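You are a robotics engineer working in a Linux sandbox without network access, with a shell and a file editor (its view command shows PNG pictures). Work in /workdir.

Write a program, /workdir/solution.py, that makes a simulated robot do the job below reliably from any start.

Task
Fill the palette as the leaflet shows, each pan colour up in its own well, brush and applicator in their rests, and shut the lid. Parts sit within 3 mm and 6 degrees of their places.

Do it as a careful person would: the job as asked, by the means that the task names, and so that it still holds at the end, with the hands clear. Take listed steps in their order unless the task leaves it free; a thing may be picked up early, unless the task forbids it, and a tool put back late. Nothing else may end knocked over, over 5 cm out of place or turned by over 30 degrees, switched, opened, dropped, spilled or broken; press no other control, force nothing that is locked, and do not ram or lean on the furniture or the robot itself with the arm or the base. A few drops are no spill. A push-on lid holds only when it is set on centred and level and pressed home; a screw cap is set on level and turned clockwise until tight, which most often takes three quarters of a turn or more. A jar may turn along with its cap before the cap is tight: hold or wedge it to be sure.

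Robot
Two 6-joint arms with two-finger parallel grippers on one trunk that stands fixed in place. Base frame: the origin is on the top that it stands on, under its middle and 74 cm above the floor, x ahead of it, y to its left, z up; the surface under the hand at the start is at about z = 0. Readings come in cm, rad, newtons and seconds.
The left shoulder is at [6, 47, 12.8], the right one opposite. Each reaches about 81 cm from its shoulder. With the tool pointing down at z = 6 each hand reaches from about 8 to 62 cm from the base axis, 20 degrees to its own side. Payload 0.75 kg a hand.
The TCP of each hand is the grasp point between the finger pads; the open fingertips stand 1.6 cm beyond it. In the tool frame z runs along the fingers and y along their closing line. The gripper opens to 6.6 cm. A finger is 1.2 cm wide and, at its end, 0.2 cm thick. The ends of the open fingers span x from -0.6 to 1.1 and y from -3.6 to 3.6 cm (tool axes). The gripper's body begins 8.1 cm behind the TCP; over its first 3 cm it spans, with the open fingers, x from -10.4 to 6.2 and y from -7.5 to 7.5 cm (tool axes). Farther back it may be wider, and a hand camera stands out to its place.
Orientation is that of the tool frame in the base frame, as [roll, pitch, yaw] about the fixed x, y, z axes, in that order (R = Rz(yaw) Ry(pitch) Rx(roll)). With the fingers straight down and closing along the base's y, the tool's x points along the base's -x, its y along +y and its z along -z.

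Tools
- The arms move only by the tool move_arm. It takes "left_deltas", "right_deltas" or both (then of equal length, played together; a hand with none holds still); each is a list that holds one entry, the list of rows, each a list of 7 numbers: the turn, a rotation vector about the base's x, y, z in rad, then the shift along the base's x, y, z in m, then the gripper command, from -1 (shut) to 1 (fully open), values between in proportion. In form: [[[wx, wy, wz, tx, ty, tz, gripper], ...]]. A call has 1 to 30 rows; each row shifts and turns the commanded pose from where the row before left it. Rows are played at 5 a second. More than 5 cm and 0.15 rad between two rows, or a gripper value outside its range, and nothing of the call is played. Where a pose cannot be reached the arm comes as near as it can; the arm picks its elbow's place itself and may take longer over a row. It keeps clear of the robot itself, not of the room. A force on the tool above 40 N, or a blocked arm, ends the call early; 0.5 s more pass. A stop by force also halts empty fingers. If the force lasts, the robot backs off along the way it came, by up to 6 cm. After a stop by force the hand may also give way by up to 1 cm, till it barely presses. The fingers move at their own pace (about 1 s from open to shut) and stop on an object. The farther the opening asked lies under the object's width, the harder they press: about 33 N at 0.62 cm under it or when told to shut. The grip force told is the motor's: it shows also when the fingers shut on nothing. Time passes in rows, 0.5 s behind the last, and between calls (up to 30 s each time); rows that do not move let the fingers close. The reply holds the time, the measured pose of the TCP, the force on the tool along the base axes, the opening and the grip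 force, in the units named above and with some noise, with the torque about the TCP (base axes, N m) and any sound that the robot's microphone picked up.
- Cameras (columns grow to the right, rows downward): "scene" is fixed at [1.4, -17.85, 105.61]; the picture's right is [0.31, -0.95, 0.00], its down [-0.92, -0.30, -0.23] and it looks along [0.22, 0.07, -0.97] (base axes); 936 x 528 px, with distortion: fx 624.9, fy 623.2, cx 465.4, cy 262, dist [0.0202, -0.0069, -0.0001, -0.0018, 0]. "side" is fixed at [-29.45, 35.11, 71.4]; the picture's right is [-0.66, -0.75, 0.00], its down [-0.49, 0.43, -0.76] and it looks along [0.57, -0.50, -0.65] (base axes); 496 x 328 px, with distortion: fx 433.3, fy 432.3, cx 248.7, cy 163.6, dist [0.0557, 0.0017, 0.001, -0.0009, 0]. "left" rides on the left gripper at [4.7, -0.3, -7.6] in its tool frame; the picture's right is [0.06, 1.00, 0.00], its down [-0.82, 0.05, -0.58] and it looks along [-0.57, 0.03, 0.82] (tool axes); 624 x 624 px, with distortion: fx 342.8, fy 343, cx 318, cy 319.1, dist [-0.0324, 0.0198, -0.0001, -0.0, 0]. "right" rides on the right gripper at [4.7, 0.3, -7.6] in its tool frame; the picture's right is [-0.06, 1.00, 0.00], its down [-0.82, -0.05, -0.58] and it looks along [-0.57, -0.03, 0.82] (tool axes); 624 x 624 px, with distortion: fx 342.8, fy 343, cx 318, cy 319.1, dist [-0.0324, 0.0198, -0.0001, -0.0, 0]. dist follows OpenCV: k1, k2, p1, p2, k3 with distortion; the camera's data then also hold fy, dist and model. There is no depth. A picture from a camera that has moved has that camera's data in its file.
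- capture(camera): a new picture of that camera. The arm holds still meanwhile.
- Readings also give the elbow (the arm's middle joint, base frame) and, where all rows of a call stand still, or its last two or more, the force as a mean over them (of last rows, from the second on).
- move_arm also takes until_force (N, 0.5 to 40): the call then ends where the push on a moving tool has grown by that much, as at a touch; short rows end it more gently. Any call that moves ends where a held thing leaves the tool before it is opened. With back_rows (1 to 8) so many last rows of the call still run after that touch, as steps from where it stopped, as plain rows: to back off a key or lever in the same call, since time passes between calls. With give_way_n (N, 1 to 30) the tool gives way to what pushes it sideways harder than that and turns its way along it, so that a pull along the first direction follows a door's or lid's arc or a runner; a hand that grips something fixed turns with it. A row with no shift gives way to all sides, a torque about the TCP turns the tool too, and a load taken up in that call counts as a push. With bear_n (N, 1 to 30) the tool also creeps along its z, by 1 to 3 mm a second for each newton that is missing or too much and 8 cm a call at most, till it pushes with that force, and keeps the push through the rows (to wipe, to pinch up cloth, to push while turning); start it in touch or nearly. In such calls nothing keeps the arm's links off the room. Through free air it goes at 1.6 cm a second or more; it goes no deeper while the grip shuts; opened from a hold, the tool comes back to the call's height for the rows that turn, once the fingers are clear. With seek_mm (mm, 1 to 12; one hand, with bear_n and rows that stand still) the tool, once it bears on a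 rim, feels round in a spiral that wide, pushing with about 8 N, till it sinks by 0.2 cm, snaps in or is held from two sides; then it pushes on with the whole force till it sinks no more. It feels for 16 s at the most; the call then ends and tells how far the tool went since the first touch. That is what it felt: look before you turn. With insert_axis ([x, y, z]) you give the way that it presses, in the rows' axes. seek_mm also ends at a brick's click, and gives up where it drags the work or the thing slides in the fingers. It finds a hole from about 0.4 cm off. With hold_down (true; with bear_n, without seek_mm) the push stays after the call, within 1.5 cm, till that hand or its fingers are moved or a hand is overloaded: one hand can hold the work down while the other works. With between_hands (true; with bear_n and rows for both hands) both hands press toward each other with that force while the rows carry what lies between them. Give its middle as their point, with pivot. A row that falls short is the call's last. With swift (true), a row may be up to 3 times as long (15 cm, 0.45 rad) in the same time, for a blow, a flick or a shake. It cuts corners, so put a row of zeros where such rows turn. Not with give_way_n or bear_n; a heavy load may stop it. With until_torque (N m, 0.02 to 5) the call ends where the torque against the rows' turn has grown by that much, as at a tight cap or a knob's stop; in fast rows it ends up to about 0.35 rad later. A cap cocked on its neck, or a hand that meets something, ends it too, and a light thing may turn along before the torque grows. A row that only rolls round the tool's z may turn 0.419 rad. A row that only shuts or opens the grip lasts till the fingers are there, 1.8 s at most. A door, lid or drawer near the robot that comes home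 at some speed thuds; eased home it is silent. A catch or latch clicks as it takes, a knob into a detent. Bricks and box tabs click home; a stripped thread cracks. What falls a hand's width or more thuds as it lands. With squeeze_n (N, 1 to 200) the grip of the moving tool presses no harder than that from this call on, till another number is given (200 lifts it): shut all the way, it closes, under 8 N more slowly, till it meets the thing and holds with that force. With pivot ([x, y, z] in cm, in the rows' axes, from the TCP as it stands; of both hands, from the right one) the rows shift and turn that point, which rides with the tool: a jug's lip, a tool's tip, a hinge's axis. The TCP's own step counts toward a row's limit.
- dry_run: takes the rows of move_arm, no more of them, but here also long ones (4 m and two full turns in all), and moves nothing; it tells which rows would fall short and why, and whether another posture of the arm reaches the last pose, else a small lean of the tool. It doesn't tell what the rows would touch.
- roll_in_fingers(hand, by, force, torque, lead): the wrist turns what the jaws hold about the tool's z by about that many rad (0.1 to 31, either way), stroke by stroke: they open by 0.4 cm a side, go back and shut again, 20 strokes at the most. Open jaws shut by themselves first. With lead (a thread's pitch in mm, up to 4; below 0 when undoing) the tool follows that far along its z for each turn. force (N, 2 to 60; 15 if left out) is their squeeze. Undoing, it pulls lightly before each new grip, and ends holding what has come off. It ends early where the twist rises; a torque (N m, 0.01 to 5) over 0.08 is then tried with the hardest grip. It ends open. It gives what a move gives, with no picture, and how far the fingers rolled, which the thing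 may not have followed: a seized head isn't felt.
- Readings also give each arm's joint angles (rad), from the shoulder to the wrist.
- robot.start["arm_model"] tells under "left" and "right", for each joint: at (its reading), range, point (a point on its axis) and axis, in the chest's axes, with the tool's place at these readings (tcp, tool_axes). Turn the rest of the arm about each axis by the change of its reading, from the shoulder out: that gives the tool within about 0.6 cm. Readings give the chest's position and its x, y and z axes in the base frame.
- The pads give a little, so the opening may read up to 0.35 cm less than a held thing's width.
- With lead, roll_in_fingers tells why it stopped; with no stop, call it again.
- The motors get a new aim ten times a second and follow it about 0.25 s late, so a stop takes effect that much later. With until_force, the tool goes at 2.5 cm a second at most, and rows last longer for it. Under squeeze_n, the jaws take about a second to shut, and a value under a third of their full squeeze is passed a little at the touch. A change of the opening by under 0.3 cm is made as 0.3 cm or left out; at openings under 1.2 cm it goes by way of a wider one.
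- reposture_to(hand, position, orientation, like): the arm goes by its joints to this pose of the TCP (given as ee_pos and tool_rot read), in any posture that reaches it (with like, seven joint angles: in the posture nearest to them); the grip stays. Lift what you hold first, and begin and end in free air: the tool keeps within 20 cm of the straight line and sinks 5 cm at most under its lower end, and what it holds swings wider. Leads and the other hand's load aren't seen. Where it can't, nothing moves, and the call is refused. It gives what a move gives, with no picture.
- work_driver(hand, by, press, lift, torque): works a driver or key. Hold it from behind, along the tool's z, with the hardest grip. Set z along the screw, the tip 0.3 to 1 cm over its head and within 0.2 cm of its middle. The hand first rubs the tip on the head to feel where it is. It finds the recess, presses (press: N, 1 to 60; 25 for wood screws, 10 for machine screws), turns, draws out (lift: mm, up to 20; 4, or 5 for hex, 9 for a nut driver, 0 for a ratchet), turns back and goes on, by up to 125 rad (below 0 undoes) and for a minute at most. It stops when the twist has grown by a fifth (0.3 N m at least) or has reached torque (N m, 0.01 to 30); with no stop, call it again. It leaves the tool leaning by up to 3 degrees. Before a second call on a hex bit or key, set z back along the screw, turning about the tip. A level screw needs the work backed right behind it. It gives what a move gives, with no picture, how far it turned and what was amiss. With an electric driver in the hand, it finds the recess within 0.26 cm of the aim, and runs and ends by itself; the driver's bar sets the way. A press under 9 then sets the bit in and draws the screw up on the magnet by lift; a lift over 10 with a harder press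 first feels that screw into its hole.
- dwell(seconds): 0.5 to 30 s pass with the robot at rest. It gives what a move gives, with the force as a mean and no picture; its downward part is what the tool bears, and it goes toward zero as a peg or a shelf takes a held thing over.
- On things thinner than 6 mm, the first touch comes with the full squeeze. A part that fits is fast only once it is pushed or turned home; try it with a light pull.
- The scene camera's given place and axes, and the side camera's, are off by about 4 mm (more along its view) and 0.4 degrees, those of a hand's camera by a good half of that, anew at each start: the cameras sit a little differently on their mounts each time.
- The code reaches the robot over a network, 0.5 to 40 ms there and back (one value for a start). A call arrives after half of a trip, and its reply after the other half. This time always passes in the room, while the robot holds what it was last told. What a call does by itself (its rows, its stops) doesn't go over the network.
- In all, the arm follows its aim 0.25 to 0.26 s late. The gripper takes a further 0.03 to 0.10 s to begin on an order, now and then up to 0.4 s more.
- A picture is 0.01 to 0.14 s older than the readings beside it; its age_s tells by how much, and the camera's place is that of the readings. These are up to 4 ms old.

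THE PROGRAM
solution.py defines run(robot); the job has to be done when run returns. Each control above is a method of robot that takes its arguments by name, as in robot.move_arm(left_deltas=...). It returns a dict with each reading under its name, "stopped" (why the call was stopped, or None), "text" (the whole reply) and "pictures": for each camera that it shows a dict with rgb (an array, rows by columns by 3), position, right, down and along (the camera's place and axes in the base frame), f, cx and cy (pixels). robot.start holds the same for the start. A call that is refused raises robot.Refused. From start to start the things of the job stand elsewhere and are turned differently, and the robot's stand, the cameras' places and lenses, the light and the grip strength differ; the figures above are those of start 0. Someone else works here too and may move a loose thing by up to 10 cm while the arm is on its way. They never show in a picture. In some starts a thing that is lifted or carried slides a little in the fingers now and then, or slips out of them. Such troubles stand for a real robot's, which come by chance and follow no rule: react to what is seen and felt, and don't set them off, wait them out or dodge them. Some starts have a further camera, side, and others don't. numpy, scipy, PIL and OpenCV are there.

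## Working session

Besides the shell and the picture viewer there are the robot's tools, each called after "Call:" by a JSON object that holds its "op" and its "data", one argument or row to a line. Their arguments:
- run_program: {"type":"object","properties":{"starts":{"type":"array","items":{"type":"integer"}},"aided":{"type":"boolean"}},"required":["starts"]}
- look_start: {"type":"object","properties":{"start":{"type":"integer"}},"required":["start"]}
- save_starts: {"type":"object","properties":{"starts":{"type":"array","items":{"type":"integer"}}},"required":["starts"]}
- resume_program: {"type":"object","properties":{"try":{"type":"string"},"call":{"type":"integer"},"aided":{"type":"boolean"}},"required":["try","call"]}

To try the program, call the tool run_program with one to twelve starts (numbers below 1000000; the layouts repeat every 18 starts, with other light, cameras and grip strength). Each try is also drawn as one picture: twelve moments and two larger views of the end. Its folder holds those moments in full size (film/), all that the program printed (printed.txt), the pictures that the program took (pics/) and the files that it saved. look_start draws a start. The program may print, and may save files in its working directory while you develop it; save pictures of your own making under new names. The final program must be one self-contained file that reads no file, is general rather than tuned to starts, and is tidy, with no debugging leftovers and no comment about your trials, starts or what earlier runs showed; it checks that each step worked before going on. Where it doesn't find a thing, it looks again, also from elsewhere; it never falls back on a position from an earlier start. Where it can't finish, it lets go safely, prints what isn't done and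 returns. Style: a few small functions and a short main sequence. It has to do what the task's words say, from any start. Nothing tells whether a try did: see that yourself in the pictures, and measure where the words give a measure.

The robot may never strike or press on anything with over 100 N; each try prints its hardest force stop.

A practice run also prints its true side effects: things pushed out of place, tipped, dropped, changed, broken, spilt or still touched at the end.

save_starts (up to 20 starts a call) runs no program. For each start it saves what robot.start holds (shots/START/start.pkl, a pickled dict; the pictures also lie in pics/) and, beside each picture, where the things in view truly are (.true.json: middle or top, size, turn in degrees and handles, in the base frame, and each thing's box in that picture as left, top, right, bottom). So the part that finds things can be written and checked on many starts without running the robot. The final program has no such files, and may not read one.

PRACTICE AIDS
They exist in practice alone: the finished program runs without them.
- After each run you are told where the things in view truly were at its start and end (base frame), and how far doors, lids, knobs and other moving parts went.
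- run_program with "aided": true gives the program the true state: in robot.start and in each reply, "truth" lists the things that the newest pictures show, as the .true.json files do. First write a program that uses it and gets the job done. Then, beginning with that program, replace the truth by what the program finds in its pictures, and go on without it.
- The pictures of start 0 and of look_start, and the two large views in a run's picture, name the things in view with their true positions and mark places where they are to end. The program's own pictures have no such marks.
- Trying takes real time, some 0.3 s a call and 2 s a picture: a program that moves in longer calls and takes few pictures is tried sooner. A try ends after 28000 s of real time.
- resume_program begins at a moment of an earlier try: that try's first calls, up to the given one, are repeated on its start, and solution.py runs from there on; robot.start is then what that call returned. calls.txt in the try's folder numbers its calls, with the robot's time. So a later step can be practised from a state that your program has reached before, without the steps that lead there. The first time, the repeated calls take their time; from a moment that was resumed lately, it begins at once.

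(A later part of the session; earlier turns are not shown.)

```bash
cd /workdir; ls; ls src dev; wc -l src/*.py; cat dev/build
```

```text
dev
pics
runs
shots
solution.py
src
start0
dev:
ba.pkl
ba.py
base.py
build
cal.pkl
cam.py
col.py
data.py
fing.py
fits.py
grip.py
hov.py
kin.py
lag.py
lag2.py
lay18.py
loc.py
m2.py
m3.py
m4.py
m5.py
m6.py
m7.py
m8.py
m9.py
mont.py
names.py
pd
pics.py
puts.py
r1.py
r2.py
seatdata.py
sum.py
t1.py
t10.py
t11.py
t12.py
t13.py
t14.py
t15.py
t16.py
t17.py
t18.py
t19.py
t2.py
t20.py
t21.py
t22.py
t23.py
t24.py
t25.py
t26.py
t27.py
t28.py
t3.py
t30.py
t31.py
t32.py
t33.py
t34.py
t35.py
t36.py
t37.py
t38.py
t39.py
t4.py
t40.py
t5.py
t6.py
t7.py
t8.py
t9.py
tt.py
x_cock.py
x_drop.py

src:
a_geom.py
b_arm.py
b_shapes.py
c_view.py
d_fit.py
e_find.py
f_leaf.py
g_bench.py
h_plan.py
i_move.py
j_work.py
k_main.py
z_debug.py
   83 src/a_geom.py
  158 src/b_arm.py
   92 src/b_shapes.py
   60 src/c_view.py
   88 src/d_fit.py
  204 src/e_find.py
   60 src/f_leaf.py
   74 src/g_bench.py
  134 src/h_plan.py
  232 src/i_move.py
  214 src/j_work.py
  119 src/k_main.py
  148 src/z_debug.py
 1666 total
#!/bin/bash
cd /workdir; cat src/[a-y]_*.py > solution.py; [ "$1" = final ] || cat src/z_debug.py >> solution.py
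python -c "import ast;ast.parse(open('solution.py').read())"; wc -l solution.py
```

```bash
cd /workdir; cat src/a_geom.py src/b_arm.py src/b_shapes.py
```

```text
"""Fills the make-up palette as its leaflet shows and shuts the lid.

Lengths are in cm, angles in rad, poses are 4 x 4 matrices in the robot's base frame.
"""
from contextlib import contextmanager, suppress
from copy import copy

import cv2
import numpy as np
from numpy.linalg import inv, norm
from scipy.optimize import least_squares, linear_sum_assignment
from scipy.spatial.transform import Rotation

X, Y, Z = range(3)
DEG = np.pi / 180


class Setback(Exception):
    """A step did not work as planned; the robot looks again and tries anew."""


# ---------------------------------------------------------------- geometry

def shift(x, y, z):
    offset = np.stack(np.broadcast_arrays(x, y, z), -1)
    pose = np.tile(np.eye(4), offset.shape[:-1] + (1, 1))
    pose[..., :3, 3] = offset
    return pose


def turn(axis, angle):
    pose = np.tile(np.eye(4), np.shape(angle) + (1, 1))
    i, j = (axis + 1) % 3, (axis + 2) % 3
    pose[..., i, i] = pose[..., j, j] = np.cos(angle)
    pose[..., j, i] = np.sin(angle)
    pose[..., i, j] = -np.sin(angle)
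    return pose


def pose_of(step):
    """The pose that a step (x, y, z, rotation vector) leads to."""
    pose = shift(*step[:3])
    pose[:3, :3] = cv2.Rodrigues(np.array(step[3:], float))[0]
    return pose


def step_of(pose):
    return np.concatenate([pose[..., :3, 3], Rotation.from_matrix(pose[..., :3, :3]).as_rotvec()], -1)


def apply(pose, points):
    return points @ np.swapaxes(pose[..., :3, :3], -1, -2) + pose[..., None, :3, 3]


def unit(vectors):
    return vectors / (norm(vectors, axis=-1, keepdims=True) + 1e-9)


def yaw_of(pose):
    return np.arctan2(pose[1, 0], pose[0, 0])


def flattened(pose):
    return shift(*pose[:2, 3], 0) @ turn(Z, yaw_of(pose))


def lie_of(pose):
    """The quarter turn by which a pan stands on its side; none for a part that lies."""
    return turn(Y, np.round(-pose[2, 0]) * np.pi / 2)


def stands(pose):
    return abs(pose[2, 0]) > 0.5


def grid(*axes):
    return np.stack(np.meshgrid(*axes, indexing='ij'), -1).reshape(-1, len(axes))


def corners_of(pose, half):
    return apply(pose, grid(*[(-1, 1)] * 3) * half)


# ---------------------------------------------------------------- arms

UPPER_ARM, FOREARM, HAND, FULL_GAP = 30.58, 30.0, 19.98, 6.6
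LOWEST = np.array([-2.2, -1.2, 0.33, -2.0, 0.3, -2.9])
HIGHEST = np.array([2.2, 1.38, 2.6, 2.0, 2.1, 2.9])
RAISE, FOLD = np.array([0, -1, 0, 0, 1, 0]), np.array([0, -0.5, 1, 0, -0.5, 0])
DOWN = turn(Y, np.pi)
ASIDE = dict(left=shift(28, 50, 28) @ DOWN, right=shift(24, -64, 28) @ turn(Z, -0.7) @ DOWN)


class Arm:
    """One arm, steered by its true joint angles: the readings plus calibrated offsets."""

    def __init__(self, robot, side):
        self.robot, self.side = robot, side
        self.base = shift(6, 47 if side == 'left' else -47, 12.8)
        self.offset, self.shortfall = np.zeros(6), np.zeros(6)
        self.opening = FULL_GAP
        self.command = self.white = self.part = self.hold = None
        self.note(robot.start)
        self.mount = self.told_mount = inv(self.read) @ camera_pose(robot.start['pictures'][side])
        self.aside = self.joints(ASIDE[side])

    def links(self, q):
        """Frames of the upper arm, the forearm and the tool."""
        q = np.moveaxis(q, -1, 0)
        upper = self.base @ turn(Z, q[0]) @ turn(Y, q[1])
        fore = upper @ shift(0, 0, UPPER_ARM) @ turn(Y, q[2])
        wrist = fore @ shift(0, 0, FOREARM) @ turn(Z, q[3]) @ turn(Y, q[4]) @ turn(Z, q[5])
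        return upper, fore, wrist @ shift(0, 0, HAND)

    def tool(self, q=None):
        return self.links(self.q if q is None else q)[2]

    def joints(self, tool):
        x, y, z = np.moveaxis((inv(self.base) @ tool @ shift(0, 0, -HAND))[..., :3, 3], -1, 0)
        cosine = (x * x + y * y + z * z - UPPER_ARM ** 2 - FOREARM ** 2) / (2 * UPPER_ARM * FOREARM)
        bend = np.arccos(np.clip(cosine, -1, 1))
        waist = np.arctan2(y, x)
        lean = np.arctan2(np.hypot(x, y), z) - np.arctan2(FOREARM * np.sin(bend), UPPER_ARM + FOREARM * np.cos(bend))
        wrist = turn(Y, -lean - bend) @ turn(Z, -waist) @ tool
        return np.stack([waist, lean, bend, np.arctan2(wrist[..., 1, 2], wrist[..., 0, 2]),
                         np.arccos(np.clip(wrist[..., 2, 2], -1, 1)),
                         np.arctan2(wrist[..., 2, 1], -wrist[..., 2, 0])], -1)

    @property
    def q(self):
        return self.joints(self.read) + self.offset

    def note(self, reply):
        self.reply = reply
        self.read = shift(*reply[self.side + '_ee_pos'])
        self.read[:3, :3] = Rotation.from_euler('xyz', reply[self.side + '_tool_rot']).as_matrix()
        self.gap = reply[self.side + '_finger_gap']

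    def aims(self, path):
        """The commands that hold the joints at the waypoints against the arm's weight."""
        upper, fore, hand = np.sin(np.cumsum(path[:, [1, 2, 4]], 1)).T
        sag = np.outer(0.015 * upper, [0, 1, 0, 0, 0, 0]) + np.outer(0.0115 * fore + 0.004 * hand, [0, 1, 1, 0, 0, 0])
        return path - self.offset + self.shortfall - sag

    def leads(self, path, scale):
        """How far the command must lead each joint on each leg of a path to overcome its friction."""
        friction = np.array([5.2, 9, 9.5, 2.5, 2.8, 5]) + np.sin(path[1:, 1:2]) * [0, 7, 0, 0, 0, 0]
        return np.tanh(np.diff(path, axis=0) / scale) * friction / 1000

    def play(self, rows, **options):
        """Plays rows of (shift, rotation vector); a call that ends early leaves the command unknown."""
        rows = [[*row[3:], *(row[:3] / 100), 2 * self.opening / FULL_GAP - 1] for row in np.array(rows, float)]
        for first in range(0, len(rows), 30):
            self.note(self.robot.move_arm(**{self.side + '_deltas': [rows[first:first + 30]]}, **options))
            if self.reply['stopped'] or 'out of reach' in self.reply['text']:
                self.command = None
                raise Setback(f"the {self.side} arm stopped: {self.reply['stopped'] or 'out of reach'}")

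    def grip(self, opening, **options):
        self.opening = min(opening, FULL_GAP)
        self.play(np.zeros((1, 6)), **options)

    def holds(self, part):
        return self.opening == 0 and abs(self.gap - part.shape.width + 0.1) < 0.35

    def regain(self):
        """If the command is unknown, backs off into free air and makes it known again."""
        if self.command is not None:
            return
        if self.read[2, 3] < 15:
            with suppress(Setback):
                self.play([[0, 0, 0.5, 0, 0, 0]] * 3 + [[*-1.5 * self.read[:3, 2], 0, 0, 0]] * 3)
        q = self.joints(self.read)
        q = q + 0.03 * RAISE + max(0.5 - q[2], 0) * FOLD
        goal = self.tool(q)
        self.note(self.robot.reposture_to(hand=self.side, position=list(goal[:3, 3]),
                                          orientation=list(Rotation.from_matrix(goal[:3, :3]).as_euler('xyz')),
                                          like=self.reply[self.side + '_joint angles']))
        self.command = q

    def steer(self, commands, pace):
        """Leads the command through joint waypoints, easing in and out."""
        dense = densify(np.array([self.command, *commands]), 0.02)
        steps = steps_between(self.tool(dense))
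        lengths = np.maximum(norm(steps[:, :3], axis=1) / 4.5, norm(steps[:, 3:], axis=1) / 0.135) / pace
        length = np.r_[0, np.cumsum(lengths)]
        count = int(length[-1]) + (3 if length[-1] > 1 else 1)
        eased = np.cumsum(np.r_[0, [min(k + 1, count - k, 3) for k in range(count)]])
        marks = eased / eased[-1] * length[-1]
        self.play(steps_between(self.tool(np.stack([np.interp(marks, length, joint) for joint in dense.T], -1))))
        self.command = dense[-1]

    def follow(self, path, pace=1.0):
        """Moves through joint waypoints. Brisk moves are in free air, so what they fall short by is learnt."""
        path = np.array([self.q, *path])
        aims, leads = self.aims(path), self.leads(path, 0.004)
        self.steer(np.vstack(np.stack([aims[:-1] + leads, aims[1:] + leads], 1)), pace)
        if pace >= 0.4:
            self.shortfall += 0.15 * np.clip(path[-1] - self.q, -0.015, 0.015)

    def reach(self, tools, pace=0.4):
        """Moves slowly through tool poses that lie close together."""
        self.follow(self.joints(np.reshape(tools, (-1, 4, 4))), pace)

    def sink(self, height):
        """Goes on straight down to a height just below, by what the readings show to be left of the way."""
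        goal = shift(0, 0, height - self.tool()[2, 3]) @ self.tool()
        self.steer([self.command + self.joints(goal) - self.q], 0.15)

    def trace(self, tools):
        """Moves to the first of the tool poses, then through the others at one for each row."""
        path = np.array([self.q, *self.joints(tools)])
        commands = self.aims(path[1:]) + self.leads(path, 0.002)
        self.steer(commands[:1], 0.2)
        self.play(steps_between(self.tool(commands)))
        self.command = commands[-1]

    def look(self):
        picture = self.robot.capture(camera=self.side)['pictures'][self.side]
        self.read = camera_pose(picture) @ inv(self.told_mount)
        fingers = [apply(self.tool(), finger(self.gap, side, 8.3, 0.13).reshape(-1, 3)) for side in (-1, 1)]
        return View(picture, self.tool() @ self.mount, fingers, self.white)


def steps_between(poses):
    spins = Rotation.from_matrix(poses[1:, :3, :3] @ np.swapaxes(poses[:-1, :3, :3], 1, 2)).as_rotvec()
    return np.hstack([np.diff(poses[:, :3, 3], axis=0), spins])


def densify(path, step):
    legs = [np.linspace(a, b, 2 + int(np.abs(b - a).max() / step))[1:] for a, b in zip(path, path[1:])]
    return np.vstack([path[:1], *legs])


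def camera_pose(picture):
    pose = shift(*picture['position'])
    axes = np.array([picture['right'], picture['down'], picture['along']]).T
    pose[:3, :3] = Rotation.from_matrix(axes).as_matrix()
    return pose


# ---------------------------------------------------------------- shapes

def edges_of(rings, creases=(), upright=True, spacing=0.35):
    """Points along the edges of a solid that is given as a stack of anticlockwise polygons.

    Each comes with its edge's direction and the normals of the two faces that meet there.
    An edge shows where one of these faces the camera; a crease shows also where both do.
    """
    rings = np.array(rings, float)
    around, along = np.roll(rings, -1, 1) - rings, np.diff(rings, axis=0)
    faces = np.cross(around[1:] + around[:-1], along)
    lid = np.cross(around[:1], np.roll(around[:1], -1, 1))
    last = lid if along.sum(0)[0] @ lid[0, 0] > 1e-6 else -lid
    crease = np.isin(np.arange(len(rings)), creases)[:, None, None] + 0 * rings
    edges = np.stack([rings, around, np.vstack([-lid, faces]), np.vstack([faces, last]), crease], -2)
    if upright:
        edges = np.vstack([edges, np.stack([rings[:-1], along, np.roll(faces, 1, 1), faces, 0 * along], -2)])
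    edges = edges.reshape(-1, 5, 3)
    counts = np.ceil(norm(edges[:, 1], axis=1) / spacing).astype(int)
    edges = np.repeat(edges, counts, 0)
    edges[:, 0] += edges[:, 1] * np.concatenate([(np.arange(n) + 1.5) / (n + 2) for n in counts])[:, None]
    edges[:, 1:4] = unit(edges[:, 1:4])
    return edges


def stack(outline, profile, centre=(0, 0)):
    """Rings of a solid whose outline is scaled to each (height, size) of the profile."""
    return np.array([np.c_[centre + outline * size, np.full(len(outline), z)] for z, size in profile])


BLOCK = np.array([[1, -1], [1, 1], [-1, 1], [-1, -1]])
CIRCLE = np.array([[np.cos(angle), np.sin(angle)] for angle in np.arange(28) * np.pi / 14]) * 1.003


class Shape:
    """A kind of part. Its origin is its middle; the fingers close along its y.

    turns is its symmetry, seat its height over the floor where it belongs, tip_depth how far the fingertips
    reach below its middle, and twist how far from square they may close on it. Walls round it leave
    the edges above rim in sight.
    """

    def __init__(self, rings, creases, half, turns, seat, rim, tip_depth=-0.2, twist=0.0):
        self.edges, self.half = edges_of(rings, creases), np.array(half)
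        self.upper_edges, self.top_edges = (self.edges[self.edges[:, 0, 2] > z] for z in (rim, half[2] - 0.02))
        self.seat, self.tip_depth, self.width = seat, tip_depth, 2 * half[1]
        self.turns = turn(Z, np.arange(turns) * 2 * np.pi / turns)
        yaws, self.twists = grid(np.arange(turns) * 2 * np.pi / turns, np.unique([-twist, 0, twist])).T
        self.starts = turn(Z, yaws + self.twists)


STICK_PROFILE = [(-5.5, 0.3), (-4.4, 0.38), (-3.6, 0.455), (3.6, 0.455), (4.4, 0.38), (5.5, 0.3)]
SQUARE = Shape(stack(BLOCK, [(-0.685, 1.485), (0.685, 1.485)]), [1], (1.5, 1.5, 0.7), 4, 0.7, 0.2, twist=15 * DEG)
ROUND = Shape(stack(CIRCLE, [(-0.685, 1.89), (0.685, 1.89)]), [1], (1.9, 1.9, 0.7), 24, 0.7, 0.2)
STICK = Shape(stack(CIRCLE[::2], STICK_PROFILE)[..., [2, 0, 1]], [1, 2, 3, 4], (5.6, 0.45, 0.45), 2, 1.05, -1, 0.2)

FLOOR, WALL, PALETTE_HALF = 0.9, 0.56, np.array([15.2, 7.4, 1.3])
TRAY_FLOOR, TRAY_HALF = 0.4, np.array([13, 10.5, 0.8])
SQUARE_WELLS = [(4.6 * column - 12, y) for y in (4.4, -0.35) for column in range(5)]
ROUND_WELLS = [(11.7, 4.55), (11.7, -0.7)]
RESTS = [(-7.05, -5.03), (6.95, -5.03)]
HINGE, LID_LENGTH, LID_DEPTH, LID_OPEN = shift(0, 7.58, 1.6), 15.1, 2.0, 119 * DEG


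def palette_edges():
    def well(outline, centre, outer, inner, height):
        return stack(outline, [(FLOOR, outer), (FLOOR + height, outer), (FLOOR + height, inner), (FLOOR, inner)], centre)

    def post(centre, half, height):
        return stack(BLOCK * half, [(FLOOR, 1), (FLOOR + height, 1)], centre)
    wells = [well(BLOCK, centre, 1.857, 1.556, WALL) for centre in SQUARE_WELLS]
    wells += [well(CIRCLE, centre, 2.31, 1.955, 0.51) for centre in ROUND_WELLS]
    posts = [post((x + dx, y), (0.15, 0.7), 1.27) for x, y in RESTS for dx in (-5.9, 5.9)]
    posts += [post((x + dx, y + dy), (0.3, 0.145), 1.19) for x, y in RESTS for dx, dy in BLOCK * (2.8, 0.655)]
    return np.vstack([edges_of(rings, upright=False) for rings in wells] + [edges_of(rings) for rings in posts])


PALETTE = palette_edges()
TRAY = edges_of(stack(BLOCK * TRAY_HALF[:2], [(0.4, 1), (0.55, 1)]), spacing=0.7)
TIP, TIP_X = 1.6, 0.36


def finger(gap, side, length, spread=0.0):
    """Rings of the wedge at a finger's end, in the tool frame."""
    rings = []
    for back in (length, 0):
        half_x, thickness = 0.507 + (0.189 + spread) * back, 0.19 + 0.39 * back
        centre = TIP_X + 0.021 * back, side * (gap + thickness) / 2
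        rings.append(stack(BLOCK * (half_x, thickness / 2), [(TIP - back, 1)], centre)[0])
    return np.array(rings)
```

```bash
cd /workdir; cat src/c_view.py src/d_fit.py src/e_find.py
```

```text
# ---------------------------------------------------------------- pictures

MAP_CORNER, MAP_SIZE, MAP_SCALE = np.array([0, -70]), (62, 112), 5
CHANNELS = np.array([[1 / 3, 1, 0.5], [1 / 3, -1, 0.5], [1 / 3, 0, -1]], np.float32)


class View:
    """A picture, the pose it was taken from, and the solids (clouds of corners) that hide parts of it."""

    def __init__(self, picture, pose, blockers=(), white=None):
        self.picture, self.pose, self.blockers, self.white = picture, pose, list(blockers), white
        self.rgb = picture['rgb'].astype(np.float32)
        self.smooth = cv2.GaussianBlur(self.rgb @ CHANNELS, (0, 0), 0.7)

    def behind(self, blockers):
        """The same view with more things in the way."""
        view = copy(self)
        view.blockers = [*self.blockers, *blockers]
        return view

    def project(self, points):
        lens = self.picture
        x, y, depth = np.moveaxis(apply(inv(self.pose), points), -1, 0)
        x, y = x / np.maximum(depth, 0.5), y / np.maximum(depth, 0.5)
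        k1, k2, p1, p2 = lens['dist'][:4]
        r2 = np.minimum(x * x + y * y, 2.5)
        radial = 1 + k1 * r2 + k2 * r2 * r2 + 2 * (p1 * y + p2 * x)
        return np.stack([lens['f'] * (x * radial + p2 * r2) + lens['cx'],
                         lens['fy'] * (y * radial + p1 * r2) + lens['cy']], -1)

    def slopes(self, border):
        """Relative change of each channel along the columns and the rows, with an empty border."""
        soft = cv2.GaussianBlur(self.smooth, (0, 0), 0.8)
        slopes = np.stack(np.gradient(soft, axis=(1, 0)), -1) / (soft[..., :1, None] + 15)
        return np.pad(slopes, [(border, border)] * 2 + [(0, 0)] * 2)

    def open_sight(self):
        """1 where the picture shows what lies behind the blockers, else 0."""
        mask = np.zeros(self.rgb.shape[:2], np.uint8)
        mask[2:-2, 2:-2] = 1
        for corners in self.blockers:
            cv2.fillConvexPoly(mask, cv2.convexHull(self.project(corners).round().astype(np.int32)), 0)
        return mask

    def from_above(self, height):
        """The picture redrawn as a map of the table at that height (rows along x), and where it holds."""
        pixels = self.project(map_points(height))
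        blurred = cv2.GaussianBlur(self.rgb, (0, 0), 0.1 * self.picture['f'] / self.pose[2, 3] / MAP_SCALE + 0.3)
        return sample(blurred, pixels), sample(self.open_sight(), pixels) > 0


def map_points(height):
    x, y = (np.arange(size * MAP_SCALE) / MAP_SCALE + corner for size, corner in zip(MAP_SIZE, MAP_CORNER))
    return grid(x, y, [height]).reshape(len(x), len(y), 3)


def sample(image, pixels):
    return cv2.remap(image, pixels.astype(np.float32), None, cv2.INTER_LINEAR)


def seen_edges(view, edges, pose, mask):
    """The edge points that the view shows: in the solid's frame, as pixels, their outward normals,
    and which of them lie on the outline."""
    to_eye = (inv(pose) @ view.pose)[:3, 3] - edges[:, 0]
    facing = np.einsum('ijk,ik->ji', edges[:, 2:4], to_eye) / norm(to_eye, axis=1)
    outline = facing[0] * facing[1] < 0
    keep = outline | ((facing.min(0) > 0.3) & (edges[:, 4, 0] > 0))
    points, along, face, other_face, _ = np.moveaxis(edges[keep], 1, 0)
    pixels, ahead, outside = view.project(apply(pose, np.array([
        points, points + 0.01 * along, points + 0.01 * (face + other_face)])))
    normals = unit((ahead - pixels) @ [[0, 1], [-1, 0]])
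    normals *= np.where(((outside - pixels) * normals).sum(1) > 0, 1, -1)[:, None]
    shown = sample(mask, pixels[None] + normals * np.array([-1, 3])[:, None, None]).all(0) if len(points) else []
    return points[shown], pixels[shown], normals[shown], outline[keep][shown]


def contrast(change, dark):
    """Strength of a change of colour; round a dark solid only a step up in brightness counts."""
    return change[..., 0] if dark else norm(change, axis=-1)


def best_shift(slopes, pixels, normals, reach, dark):
    """The score and the shift, up to reach pixels, that lays most edge points on edges of the picture."""
    votes, thin = 0, len(pixels) // 200 + 1
    for (u, v), normal in zip(pixels[::thin].round().astype(int), normals[::thin].astype(np.float32)):
        patch = slopes[v:v + 2 * reach + 1, u:u + 2 * reach + 1]
        across, along = (contrast(patch @ way, dark) for way in (normal, normal[::-1] * np.float32([1, -1])))
        votes = votes + np.tanh(30 * np.maximum(across - np.abs(along), 0)) * thin
    _, top, _, where = cv2.minMaxLoc(cv2.GaussianBlur(votes, (0, 0), 1))
    return top - 0.35 * len(pixels), np.array(where) - reach


def nearest_edges(view, pixels, normals, radius, dark):
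    """The strongest edge within the radius along each normal, and whether there is one."""
    steps = np.arange(-radius - 1, radius + 1.1, 0.5)
    profile = sample(view.smooth, pixels[:, None] + steps[:, None] * normals[:, None])
    strength = contrast(profile[:, 2:] - profile[:, :-2], dark) / (profile[..., :1].mean(1) + 15)
    before, peak, after = strength[:, :-2], strength[:, 1:-1], strength[:, 2:]
    offsets = steps[2:-2] + 0.25 * (before - after) / np.minimum(before - 2 * peak + after, -1e-9)
    merit = np.where((peak > 0.018) & (peak >= np.maximum(before, after)), peak * (1 - 0.4 * (steps[2:-2] / radius) ** 2), 0)
    best = np.arange(len(pixels)), merit.argmax(1)
    return pixels + np.clip(offsets[best], -radius, radius)[:, None] * normals, merit[best] > 0


def sharpness(view, edges, poses):
    """How clearly a view shows these edges at each of the poses."""
    pixels, ahead = (view.project(apply(poses, edges[:, 0] + step * edges[:, 1])) for step in (0, 0.01))
    slopes = np.stack([sample(slope, pixels) for slope in np.moveaxis(view.slopes(0), -1, 0)], -1)
    across, along = (norm(slopes @ unit(way)[..., None], axis=(-2, -1))
                     for way in ((ahead - pixels) @ [[0, 1], [-1, 0]], ahead - pixels))
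    return np.tanh(8 * np.maximum(across - along, 0)).mean(-1)


def softened(residuals, scale):
    return residuals / np.sqrt(1 + (residuals / scale) ** 2)


class Fit:
    """A solid's pose, fitted to the edges in a view.

    slack is how far the pose may be from the best of the guesses (x, y, z, turns about them, in the solid's
    frame), reach how many pixels it may be off. support is the share of its visible outline that was found.
    """

    def __init__(self, view, edges, guesses, slack, reach, dark=False):
        mask, slopes = view.open_sight(), view.slopes(reach)
        self.support = self.count = 0
        tries = [(guess, *seen_edges(view, edges, guess, mask)[:3]) for guess in np.reshape(guesses, (-1, 4, 4))]
        tries = [(*best_shift(slopes, *t[2:], reach, dark), *t) for t in tries if len(t[1]) >= 10]
        if not tries:
            return
        _, moved, guess, points, pixels, normals = max(tries, key=lambda t: t[0])
        found, sharp, step = pixels + moved, np.ones(len(points)), np.zeros(6)

        def misfit(step):
            return sharp * ((view.project(apply(guess @ pose_of(step * slack), points)) - found) * normals).sum(1)
        for scale, radius in ((50, 5), (2, 3), (1.5, 2.5), (1.2, 2.5), (1, None)):
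            step = least_squares(lambda s: np.r_[softened(misfit(s), scale), s], step, method='lm', xtol=1e-4, ftol=1e-4).x
            self.pose = guess @ pose_of(step * slack)
            if radius:
                points, pixels, normals, outline = seen_edges(view, edges, self.pose, mask)
                if outline.sum() < 10:
                    return
                found, sharp = nearest_edges(view, pixels, normals, radius, dark)
        self.points, self.hits = points, sharp & (np.abs(misfit(step)) < 1.5)
        self.count, self.support = self.hits.sum(), self.hits[outline].mean()


# ---------------------------------------------------------------- finding things

def tones(rgb, white):
    """Log brightness, red against green, and yellow against blue."""
    return np.log(rgb / white + 0.08).astype(np.float32) @ CHANNELS


def white_of(view, palette):
    """The colour that the palette's white floor has for this camera, where it is not overexposed."""
    picture, valid = view.from_above(1)
    pixels = picture[valid & (map_distance(palette, PALETTE_HALF) < -0.6)]
    pixels = pixels[pixels.max(1) <= max(240, np.percentile(pixels.max(1), 50))]
    low, high = np.percentile(pixels.min(1), [75, 95])
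    return pixels[(pixels.min(1) >= low) & (pixels.min(1) <= high)].mean(0)


def unlikeness(tone, wanted):
    """The squared distance of a tone from the wanted one, which may lie in shadow."""
    change = tone - np.float32(wanted)
    spread = 0.055 + 0.22 * np.hypot(*wanted[1:])
    light = change[..., 0] / np.where(change[..., 0] < 0, 0.6, 0.35)
    return light ** 2 + (change[..., 1] ** 2 + change[..., 2] ** 2) / spread ** 2


def beyond(points, half):
    """Signed distance of points from a centred box."""
    excess = np.abs(points) - half
    return norm(np.maximum(excess, 0), axis=-1) + np.minimum(excess.max(-1), 0)


def best_match(scores, distance, size, band, yaws, allowed):
    """Where on a map of scores a figure, given by its signed distance, stands out most from the band round it."""
    span = np.arange(-int(size * MAP_SCALE), int(size * MAP_SCALE) + 1) / MAP_SCALE
    best = (-1, None)
    for yaw in yaws:
        away = distance(grid(span, span) @ turn(Z, yaw)[:2, :2]).reshape(len(span), -1)
        inside, around = away < 0, (away > band[0]) & (away < band[1])
        response = cv2.filter2D(scores, -1, inside / inside.sum() - around / around.sum(), borderType=cv2.BORDER_CONSTANT)
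        _, top, _, (column, row) = cv2.minMaxLoc(response, allowed.astype(np.uint8))
        if top > best[0] and row >= 0:
            best = top, shift(*(MAP_CORNER + np.array([row, column]) / MAP_SCALE), 0) @ turn(Z, yaw)
    return best


def matches(scores, distance, size, band, yaws, allowed):
    """The clearest few matches of a figure that lie apart, and how clear each is."""
    for _ in range(4):
        score, spot = best_match(scores, distance, size, band, np.array(yaws) * DEG, allowed)
        if score < 0.15:
            return
        yield spot, score
        allowed = allowed & (map_distance(spot, (size - 2.5, 1.5)) > 1)


def spot_palette(view):
    """The palette's rough pose, from the pattern of its dark wells."""
    def from_walls(points):
        squares = np.abs(points[:, None] - SQUARE_WELLS).max(-1).min(1) - 1.7
        rounds = norm(points[:, None] - ROUND_WELLS, axis=-1).min(1) - 2.13
        nearest = np.minimum(squares, rounds)
        return np.where(nearest < -0.25, 9, nearest - 0.25)
    picture, valid = view.from_above(FLOOR + 0.3)
    light = np.log(picture.mean(-1) + 15)
    dark = np.clip(cv2.morphologyEx(light, cv2.MORPH_BLACKHAT, np.ones((7, 7))), 0, 0.4) * valid
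    return best_match(dark, from_walls, 16, (0.1, 0.4), np.arange(0, 360, 2.5) * DEG, valid)


def spot_trays(pale, allowed):
    """The poses of the two trays, from the pale rims that a map shows."""
    def from_rim(points):
        away = beyond(points, TRAY_HALF[:2])
        return np.where(away < -2.5, 9, away)
    trays = []
    for _ in range(2):
        trays.append(best_match(pale, from_rim, 19, (0, 1.5), np.arange(0, 180, 2) * DEG, allowed)[1])
        allowed = allowed & (map_distance(trays[-1], TRAY_HALF) > 8)
    return trays


def map_distance(pose, half):
    """How far each point of the map lies outside the footprint of a level box."""
    return beyond(apply(inv(pose), map_points(0))[..., :2], half[:2])


def disc(width):
    return cv2.getStructuringElement(cv2.MORPH_ELLIPSE, (width * MAP_SCALE + 1,) * 2)


def map_table(view, palette, solids):
    """The trays, and for each point of the map the room to the nearest clutter. The solids are no clutter."""
    picture, valid = view.from_above(1)
    tone = tones(picture, view.white)
    table = np.median(tone[map_distance(palette @ shift(0, -10, 0), (15, 1.5)) < 0], 0)
    change = tone - table
    pale = np.clip(1 - norm(tone[..., 1:], axis=-1) / norm(table[1:]), 0, 0.5) + np.clip(2 * change[..., 0], 0, 0.5)
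    known = valid & ~view.behind(solids).from_above(1)[1]
    trays = spot_trays(np.where(valid & ~known, pale, 0.4).astype(np.float32), map_distance(palette, PALETTE_HALF) > 8)
    for tray in trays:
        known |= map_distance(tray, TRAY_HALF) < 1.5
    bare = valid & (norm(change[..., 1:], axis=-1) < 0.09) & (np.abs(change[..., 0] + 0.15) < 0.45)
    free = cv2.morphologyEx(cv2.medianBlur((bare | known).astype(np.uint8), 9), cv2.MORPH_CLOSE, disc(6))
    return trays, cv2.distanceTransform(free, cv2.DIST_L2, 5) / MAP_SCALE


TONES = dict(cream=(0.08, 0.0, 0.12), gold=(-0.35, 0.2, 0.86), brown=(-0.75, 0.31, 0.35), green=(-0.64, -0.5, 0.27),
             blue=(-0.56, -0.36, -0.76), black=(-1.1, -0.01, -0.04), purple=(-0.44, 0.37, -0.48),
             red=(-0.76, 1.05, 0.45), teal=(-0.53, -0.88, -0.48), grey=(-0.3, -0.03, -0.06),
             pink=(-0.13, 0.42, 0.01), orange=(-0.38, 0.54, 0.79), brush=(-0.6, 0.33, -0.48), applicator=(-0.5, 0.24, 0.9))
BARE = (0.1, 0, 0)
SHAPES = dict.fromkeys(TONES, SQUARE) | dict(pink=ROUND, orange=ROUND, brush=STICK, applicator=STICK)


def lit_tones(rgb, white, floor):
    """Tones for the light on the floor round them.

    Strong light washes pale things out, so they are judged against a white floor; what glares beyond it is cream.
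    """
    def dull(tone, limit):
        return norm(tone[..., 1:], axis=-1, keepdims=True) < limit
    lit, against = tones(rgb, white * np.maximum((floor / white).max(-1, keepdims=True), 0.6)), tones(rgb, floor + 1)
    pale = (against[..., :1] > 0) & dull(against, 0.2) & dull(tones(np.minimum(floor, white), white), 0.12)
    return np.where((lit[..., :1] > 0.16) & dull(lit, 0.12), np.float32(TONES['cream']), np.where(pale, against, lit))


def shows_colour(view, pose, part, doubt):
    """Whether a solid's top is in sight and has the part's colour rather than another, given some benefit of the doubt."""
    pose, half = pose @ inv(lie_of(pose)), np.abs(lie_of(pose)[:3, :3]) @ part.shape.half
    top = view.project(apply(pose, grid(*[np.linspace(-0.6, 0.6, 7)] * 2, [0.9]) * half))[None]
    floor = view.project(apply(pose, np.c_[np.sign(CIRCLE) * np.minimum(1, 1.5 * np.abs(CIRCLE)) * (half[:2] + 0.8),
                                           np.full(len(CIRCLE), -half[2])]))[None]
    shown = sample(view.open_sight(), top) > 0
    if shown.mean() < 0.6:
        return False
    tone = np.median(lit_tones(sample(view.rgb, top)[shown], view.white, np.percentile(sample(view.rgb, floor)[0], 75, 0)), 0)
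    rivals = [BARE] * int(tone[0] > -0.06) + [TONES[name] for name in TONES if SHAPES[name] is part.shape]
    return unlikeness(tone, TONES[part.name]) <= min(unlikeness(tone, rival) for rival in rivals) + doubt


def plate_contrast(view, pose, shape):
    middle, rim = (np.median(sample(view.rgb, view.project(apply(pose, shape.top_edges[:, 0] * (size, size, 1)))[None])[0], 0)
                   for size in (0.65, 0.94))
    return norm(tones(middle, rim + 1) - tones(rim, rim + 1)), norm(tones(middle, view.white)[1:])


def shows_plate(view, pose, shape):
    """Whether a pan's face is its underside: a metal plate within a coloured rim."""
    contrast, chroma = plate_contrast(view, pose, shape)
    return contrast > 0.15 and chroma < 0.25


def fit_near(view, edges, guesses, slack, reach):
    """Edges fitted within reach (cm) of the guesses."""
    distance = norm(np.reshape(guesses, (-1, 4, 4))[0, :3, 3] - view.pose[:3, 3])
    return Fit(view, edges, guesses, slack, int(reach * view.picture['f'] / distance) + 2)


def fit_lying(view, part, guesses, reach):
    """A part fitted near the guesses: square on its floor or, if it is askew, at any slant; then it is set level."""
    guesses, edges, slack = np.reshape(guesses, (-1, 1, 4, 4)), part.shape.edges, [[1, 1, 0.12], [0.01, 0.01, 0.15]]
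    lie = lie_of(guesses[0, 0])
    if part.askew:
        guesses = guesses @ inv(lie) @ [np.eye(4), *turn(X, [-0.3, 0.3]), *turn(Y, [-0.3, 0.3])] @ lie
        edges, slack = edges if stands(lie) else part.shape.upper_edges, [[1, 1, 0.05 if part.shape is STICK else 0.3], [0.1, 0.1, 0.15]]
    fit = fit_near(view, edges, guesses, np.ravel(slack @ np.abs(lie[:3, :3])), reach + 0.4 * part.askew)
    if fit.count and part.askew:
        fit.pose = shift(0, 0, fit.pose[2, 3]) @ flattened(fit.pose @ inv(lie)) @ lie
    return fit


def spots_of(view, part, allowed):
    """Places on the map where a view shows the part's colour and outline, and how clearly; the likeliest first."""
    picture, valid = view.from_above(2 * part.shape.half[2] + TRAY_FLOOR)
    floor = np.where(valid[..., None], cv2.morphologyEx(picture * valid[..., None], cv2.MORPH_CLOSE, disc(5)), 255)
    tone = np.where(valid[..., None], lit_tones(picture, view.white, cv2.morphologyEx(floor, cv2.MORPH_OPEN, disc(4))), BARE)
    scores = np.exp(-0.5 * unlikeness(tone, TONES[part.name])).astype(np.float32)
    if part.shape is STICK:
        return matches(scores, lambda p: beyond(p, (3.5, 0.35)), 5.5, (0.4, 1.2), range(0, 180, 6), allowed & valid)
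    return matches(scores, lambda p: norm(p, axis=1) - part.shape.half[0] + 0.1, 4, (1.0, 1.7), [0], allowed & valid)


def outlines_of(view, shape, allowed):
    """Places on the map where a view shows the outline of a pan round a plain middle of any colour."""
    def from_outline(points):
        away = (norm(points, axis=1) if shape is ROUND else np.abs(points).max(1)) - shape.half[0] + 0.1
        return np.where(away < 0.2, -away - 0.2, 9)
    picture, valid = view.from_above(2 * shape.half[2] + TRAY_FLOOR)
    change = norm(np.gradient(tones(picture, view.white), axis=(0, 1)), axis=(0, -1))
    scores = np.tanh(10 * change).astype(np.float32) * valid
    return matches(scores, from_outline, 4, (0.3, 3), [0] if shape is ROUND else range(0, 90, 10), allowed & valid)


def lid_angle_in(view, palette):
    """The angle at which the lid's pink walls explain most of the picture beside the palette's own pink rim."""
    tone = tones(view.rgb, view.white)
    rim = [corners_of(palette @ shift(*middle * PALETTE_HALF), PALETTE_HALF * (1 - middle ** 2) + 0.6)
           for middle in np.array([[1, 0, 0], [-1, 0, 0], [0, 1, 0], [0, -1, 0]])]
    evidence = np.where((tone[..., 1] > 0.25) & (np.abs(tone[..., 2]) < 0.25), 1., -1.) * view.behind(rim).open_sight()
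    depths = np.linspace(0.3, LID_DEPTH - 0.3, 6)
    walls = np.vstack([grid(np.arange(-15, 15, 0.2), [-LID_LENGTH], depths), grid([-15.1, 15.1], np.arange(-15, 0, 0.2), depths)])
    angles = np.arange(0, 126) * DEG
    pixels = view.project(apply(palette @ HINGE @ turn(X, -angles), walls))
    return angles[sample(evidence, pixels).sum(1).argmax()]
```

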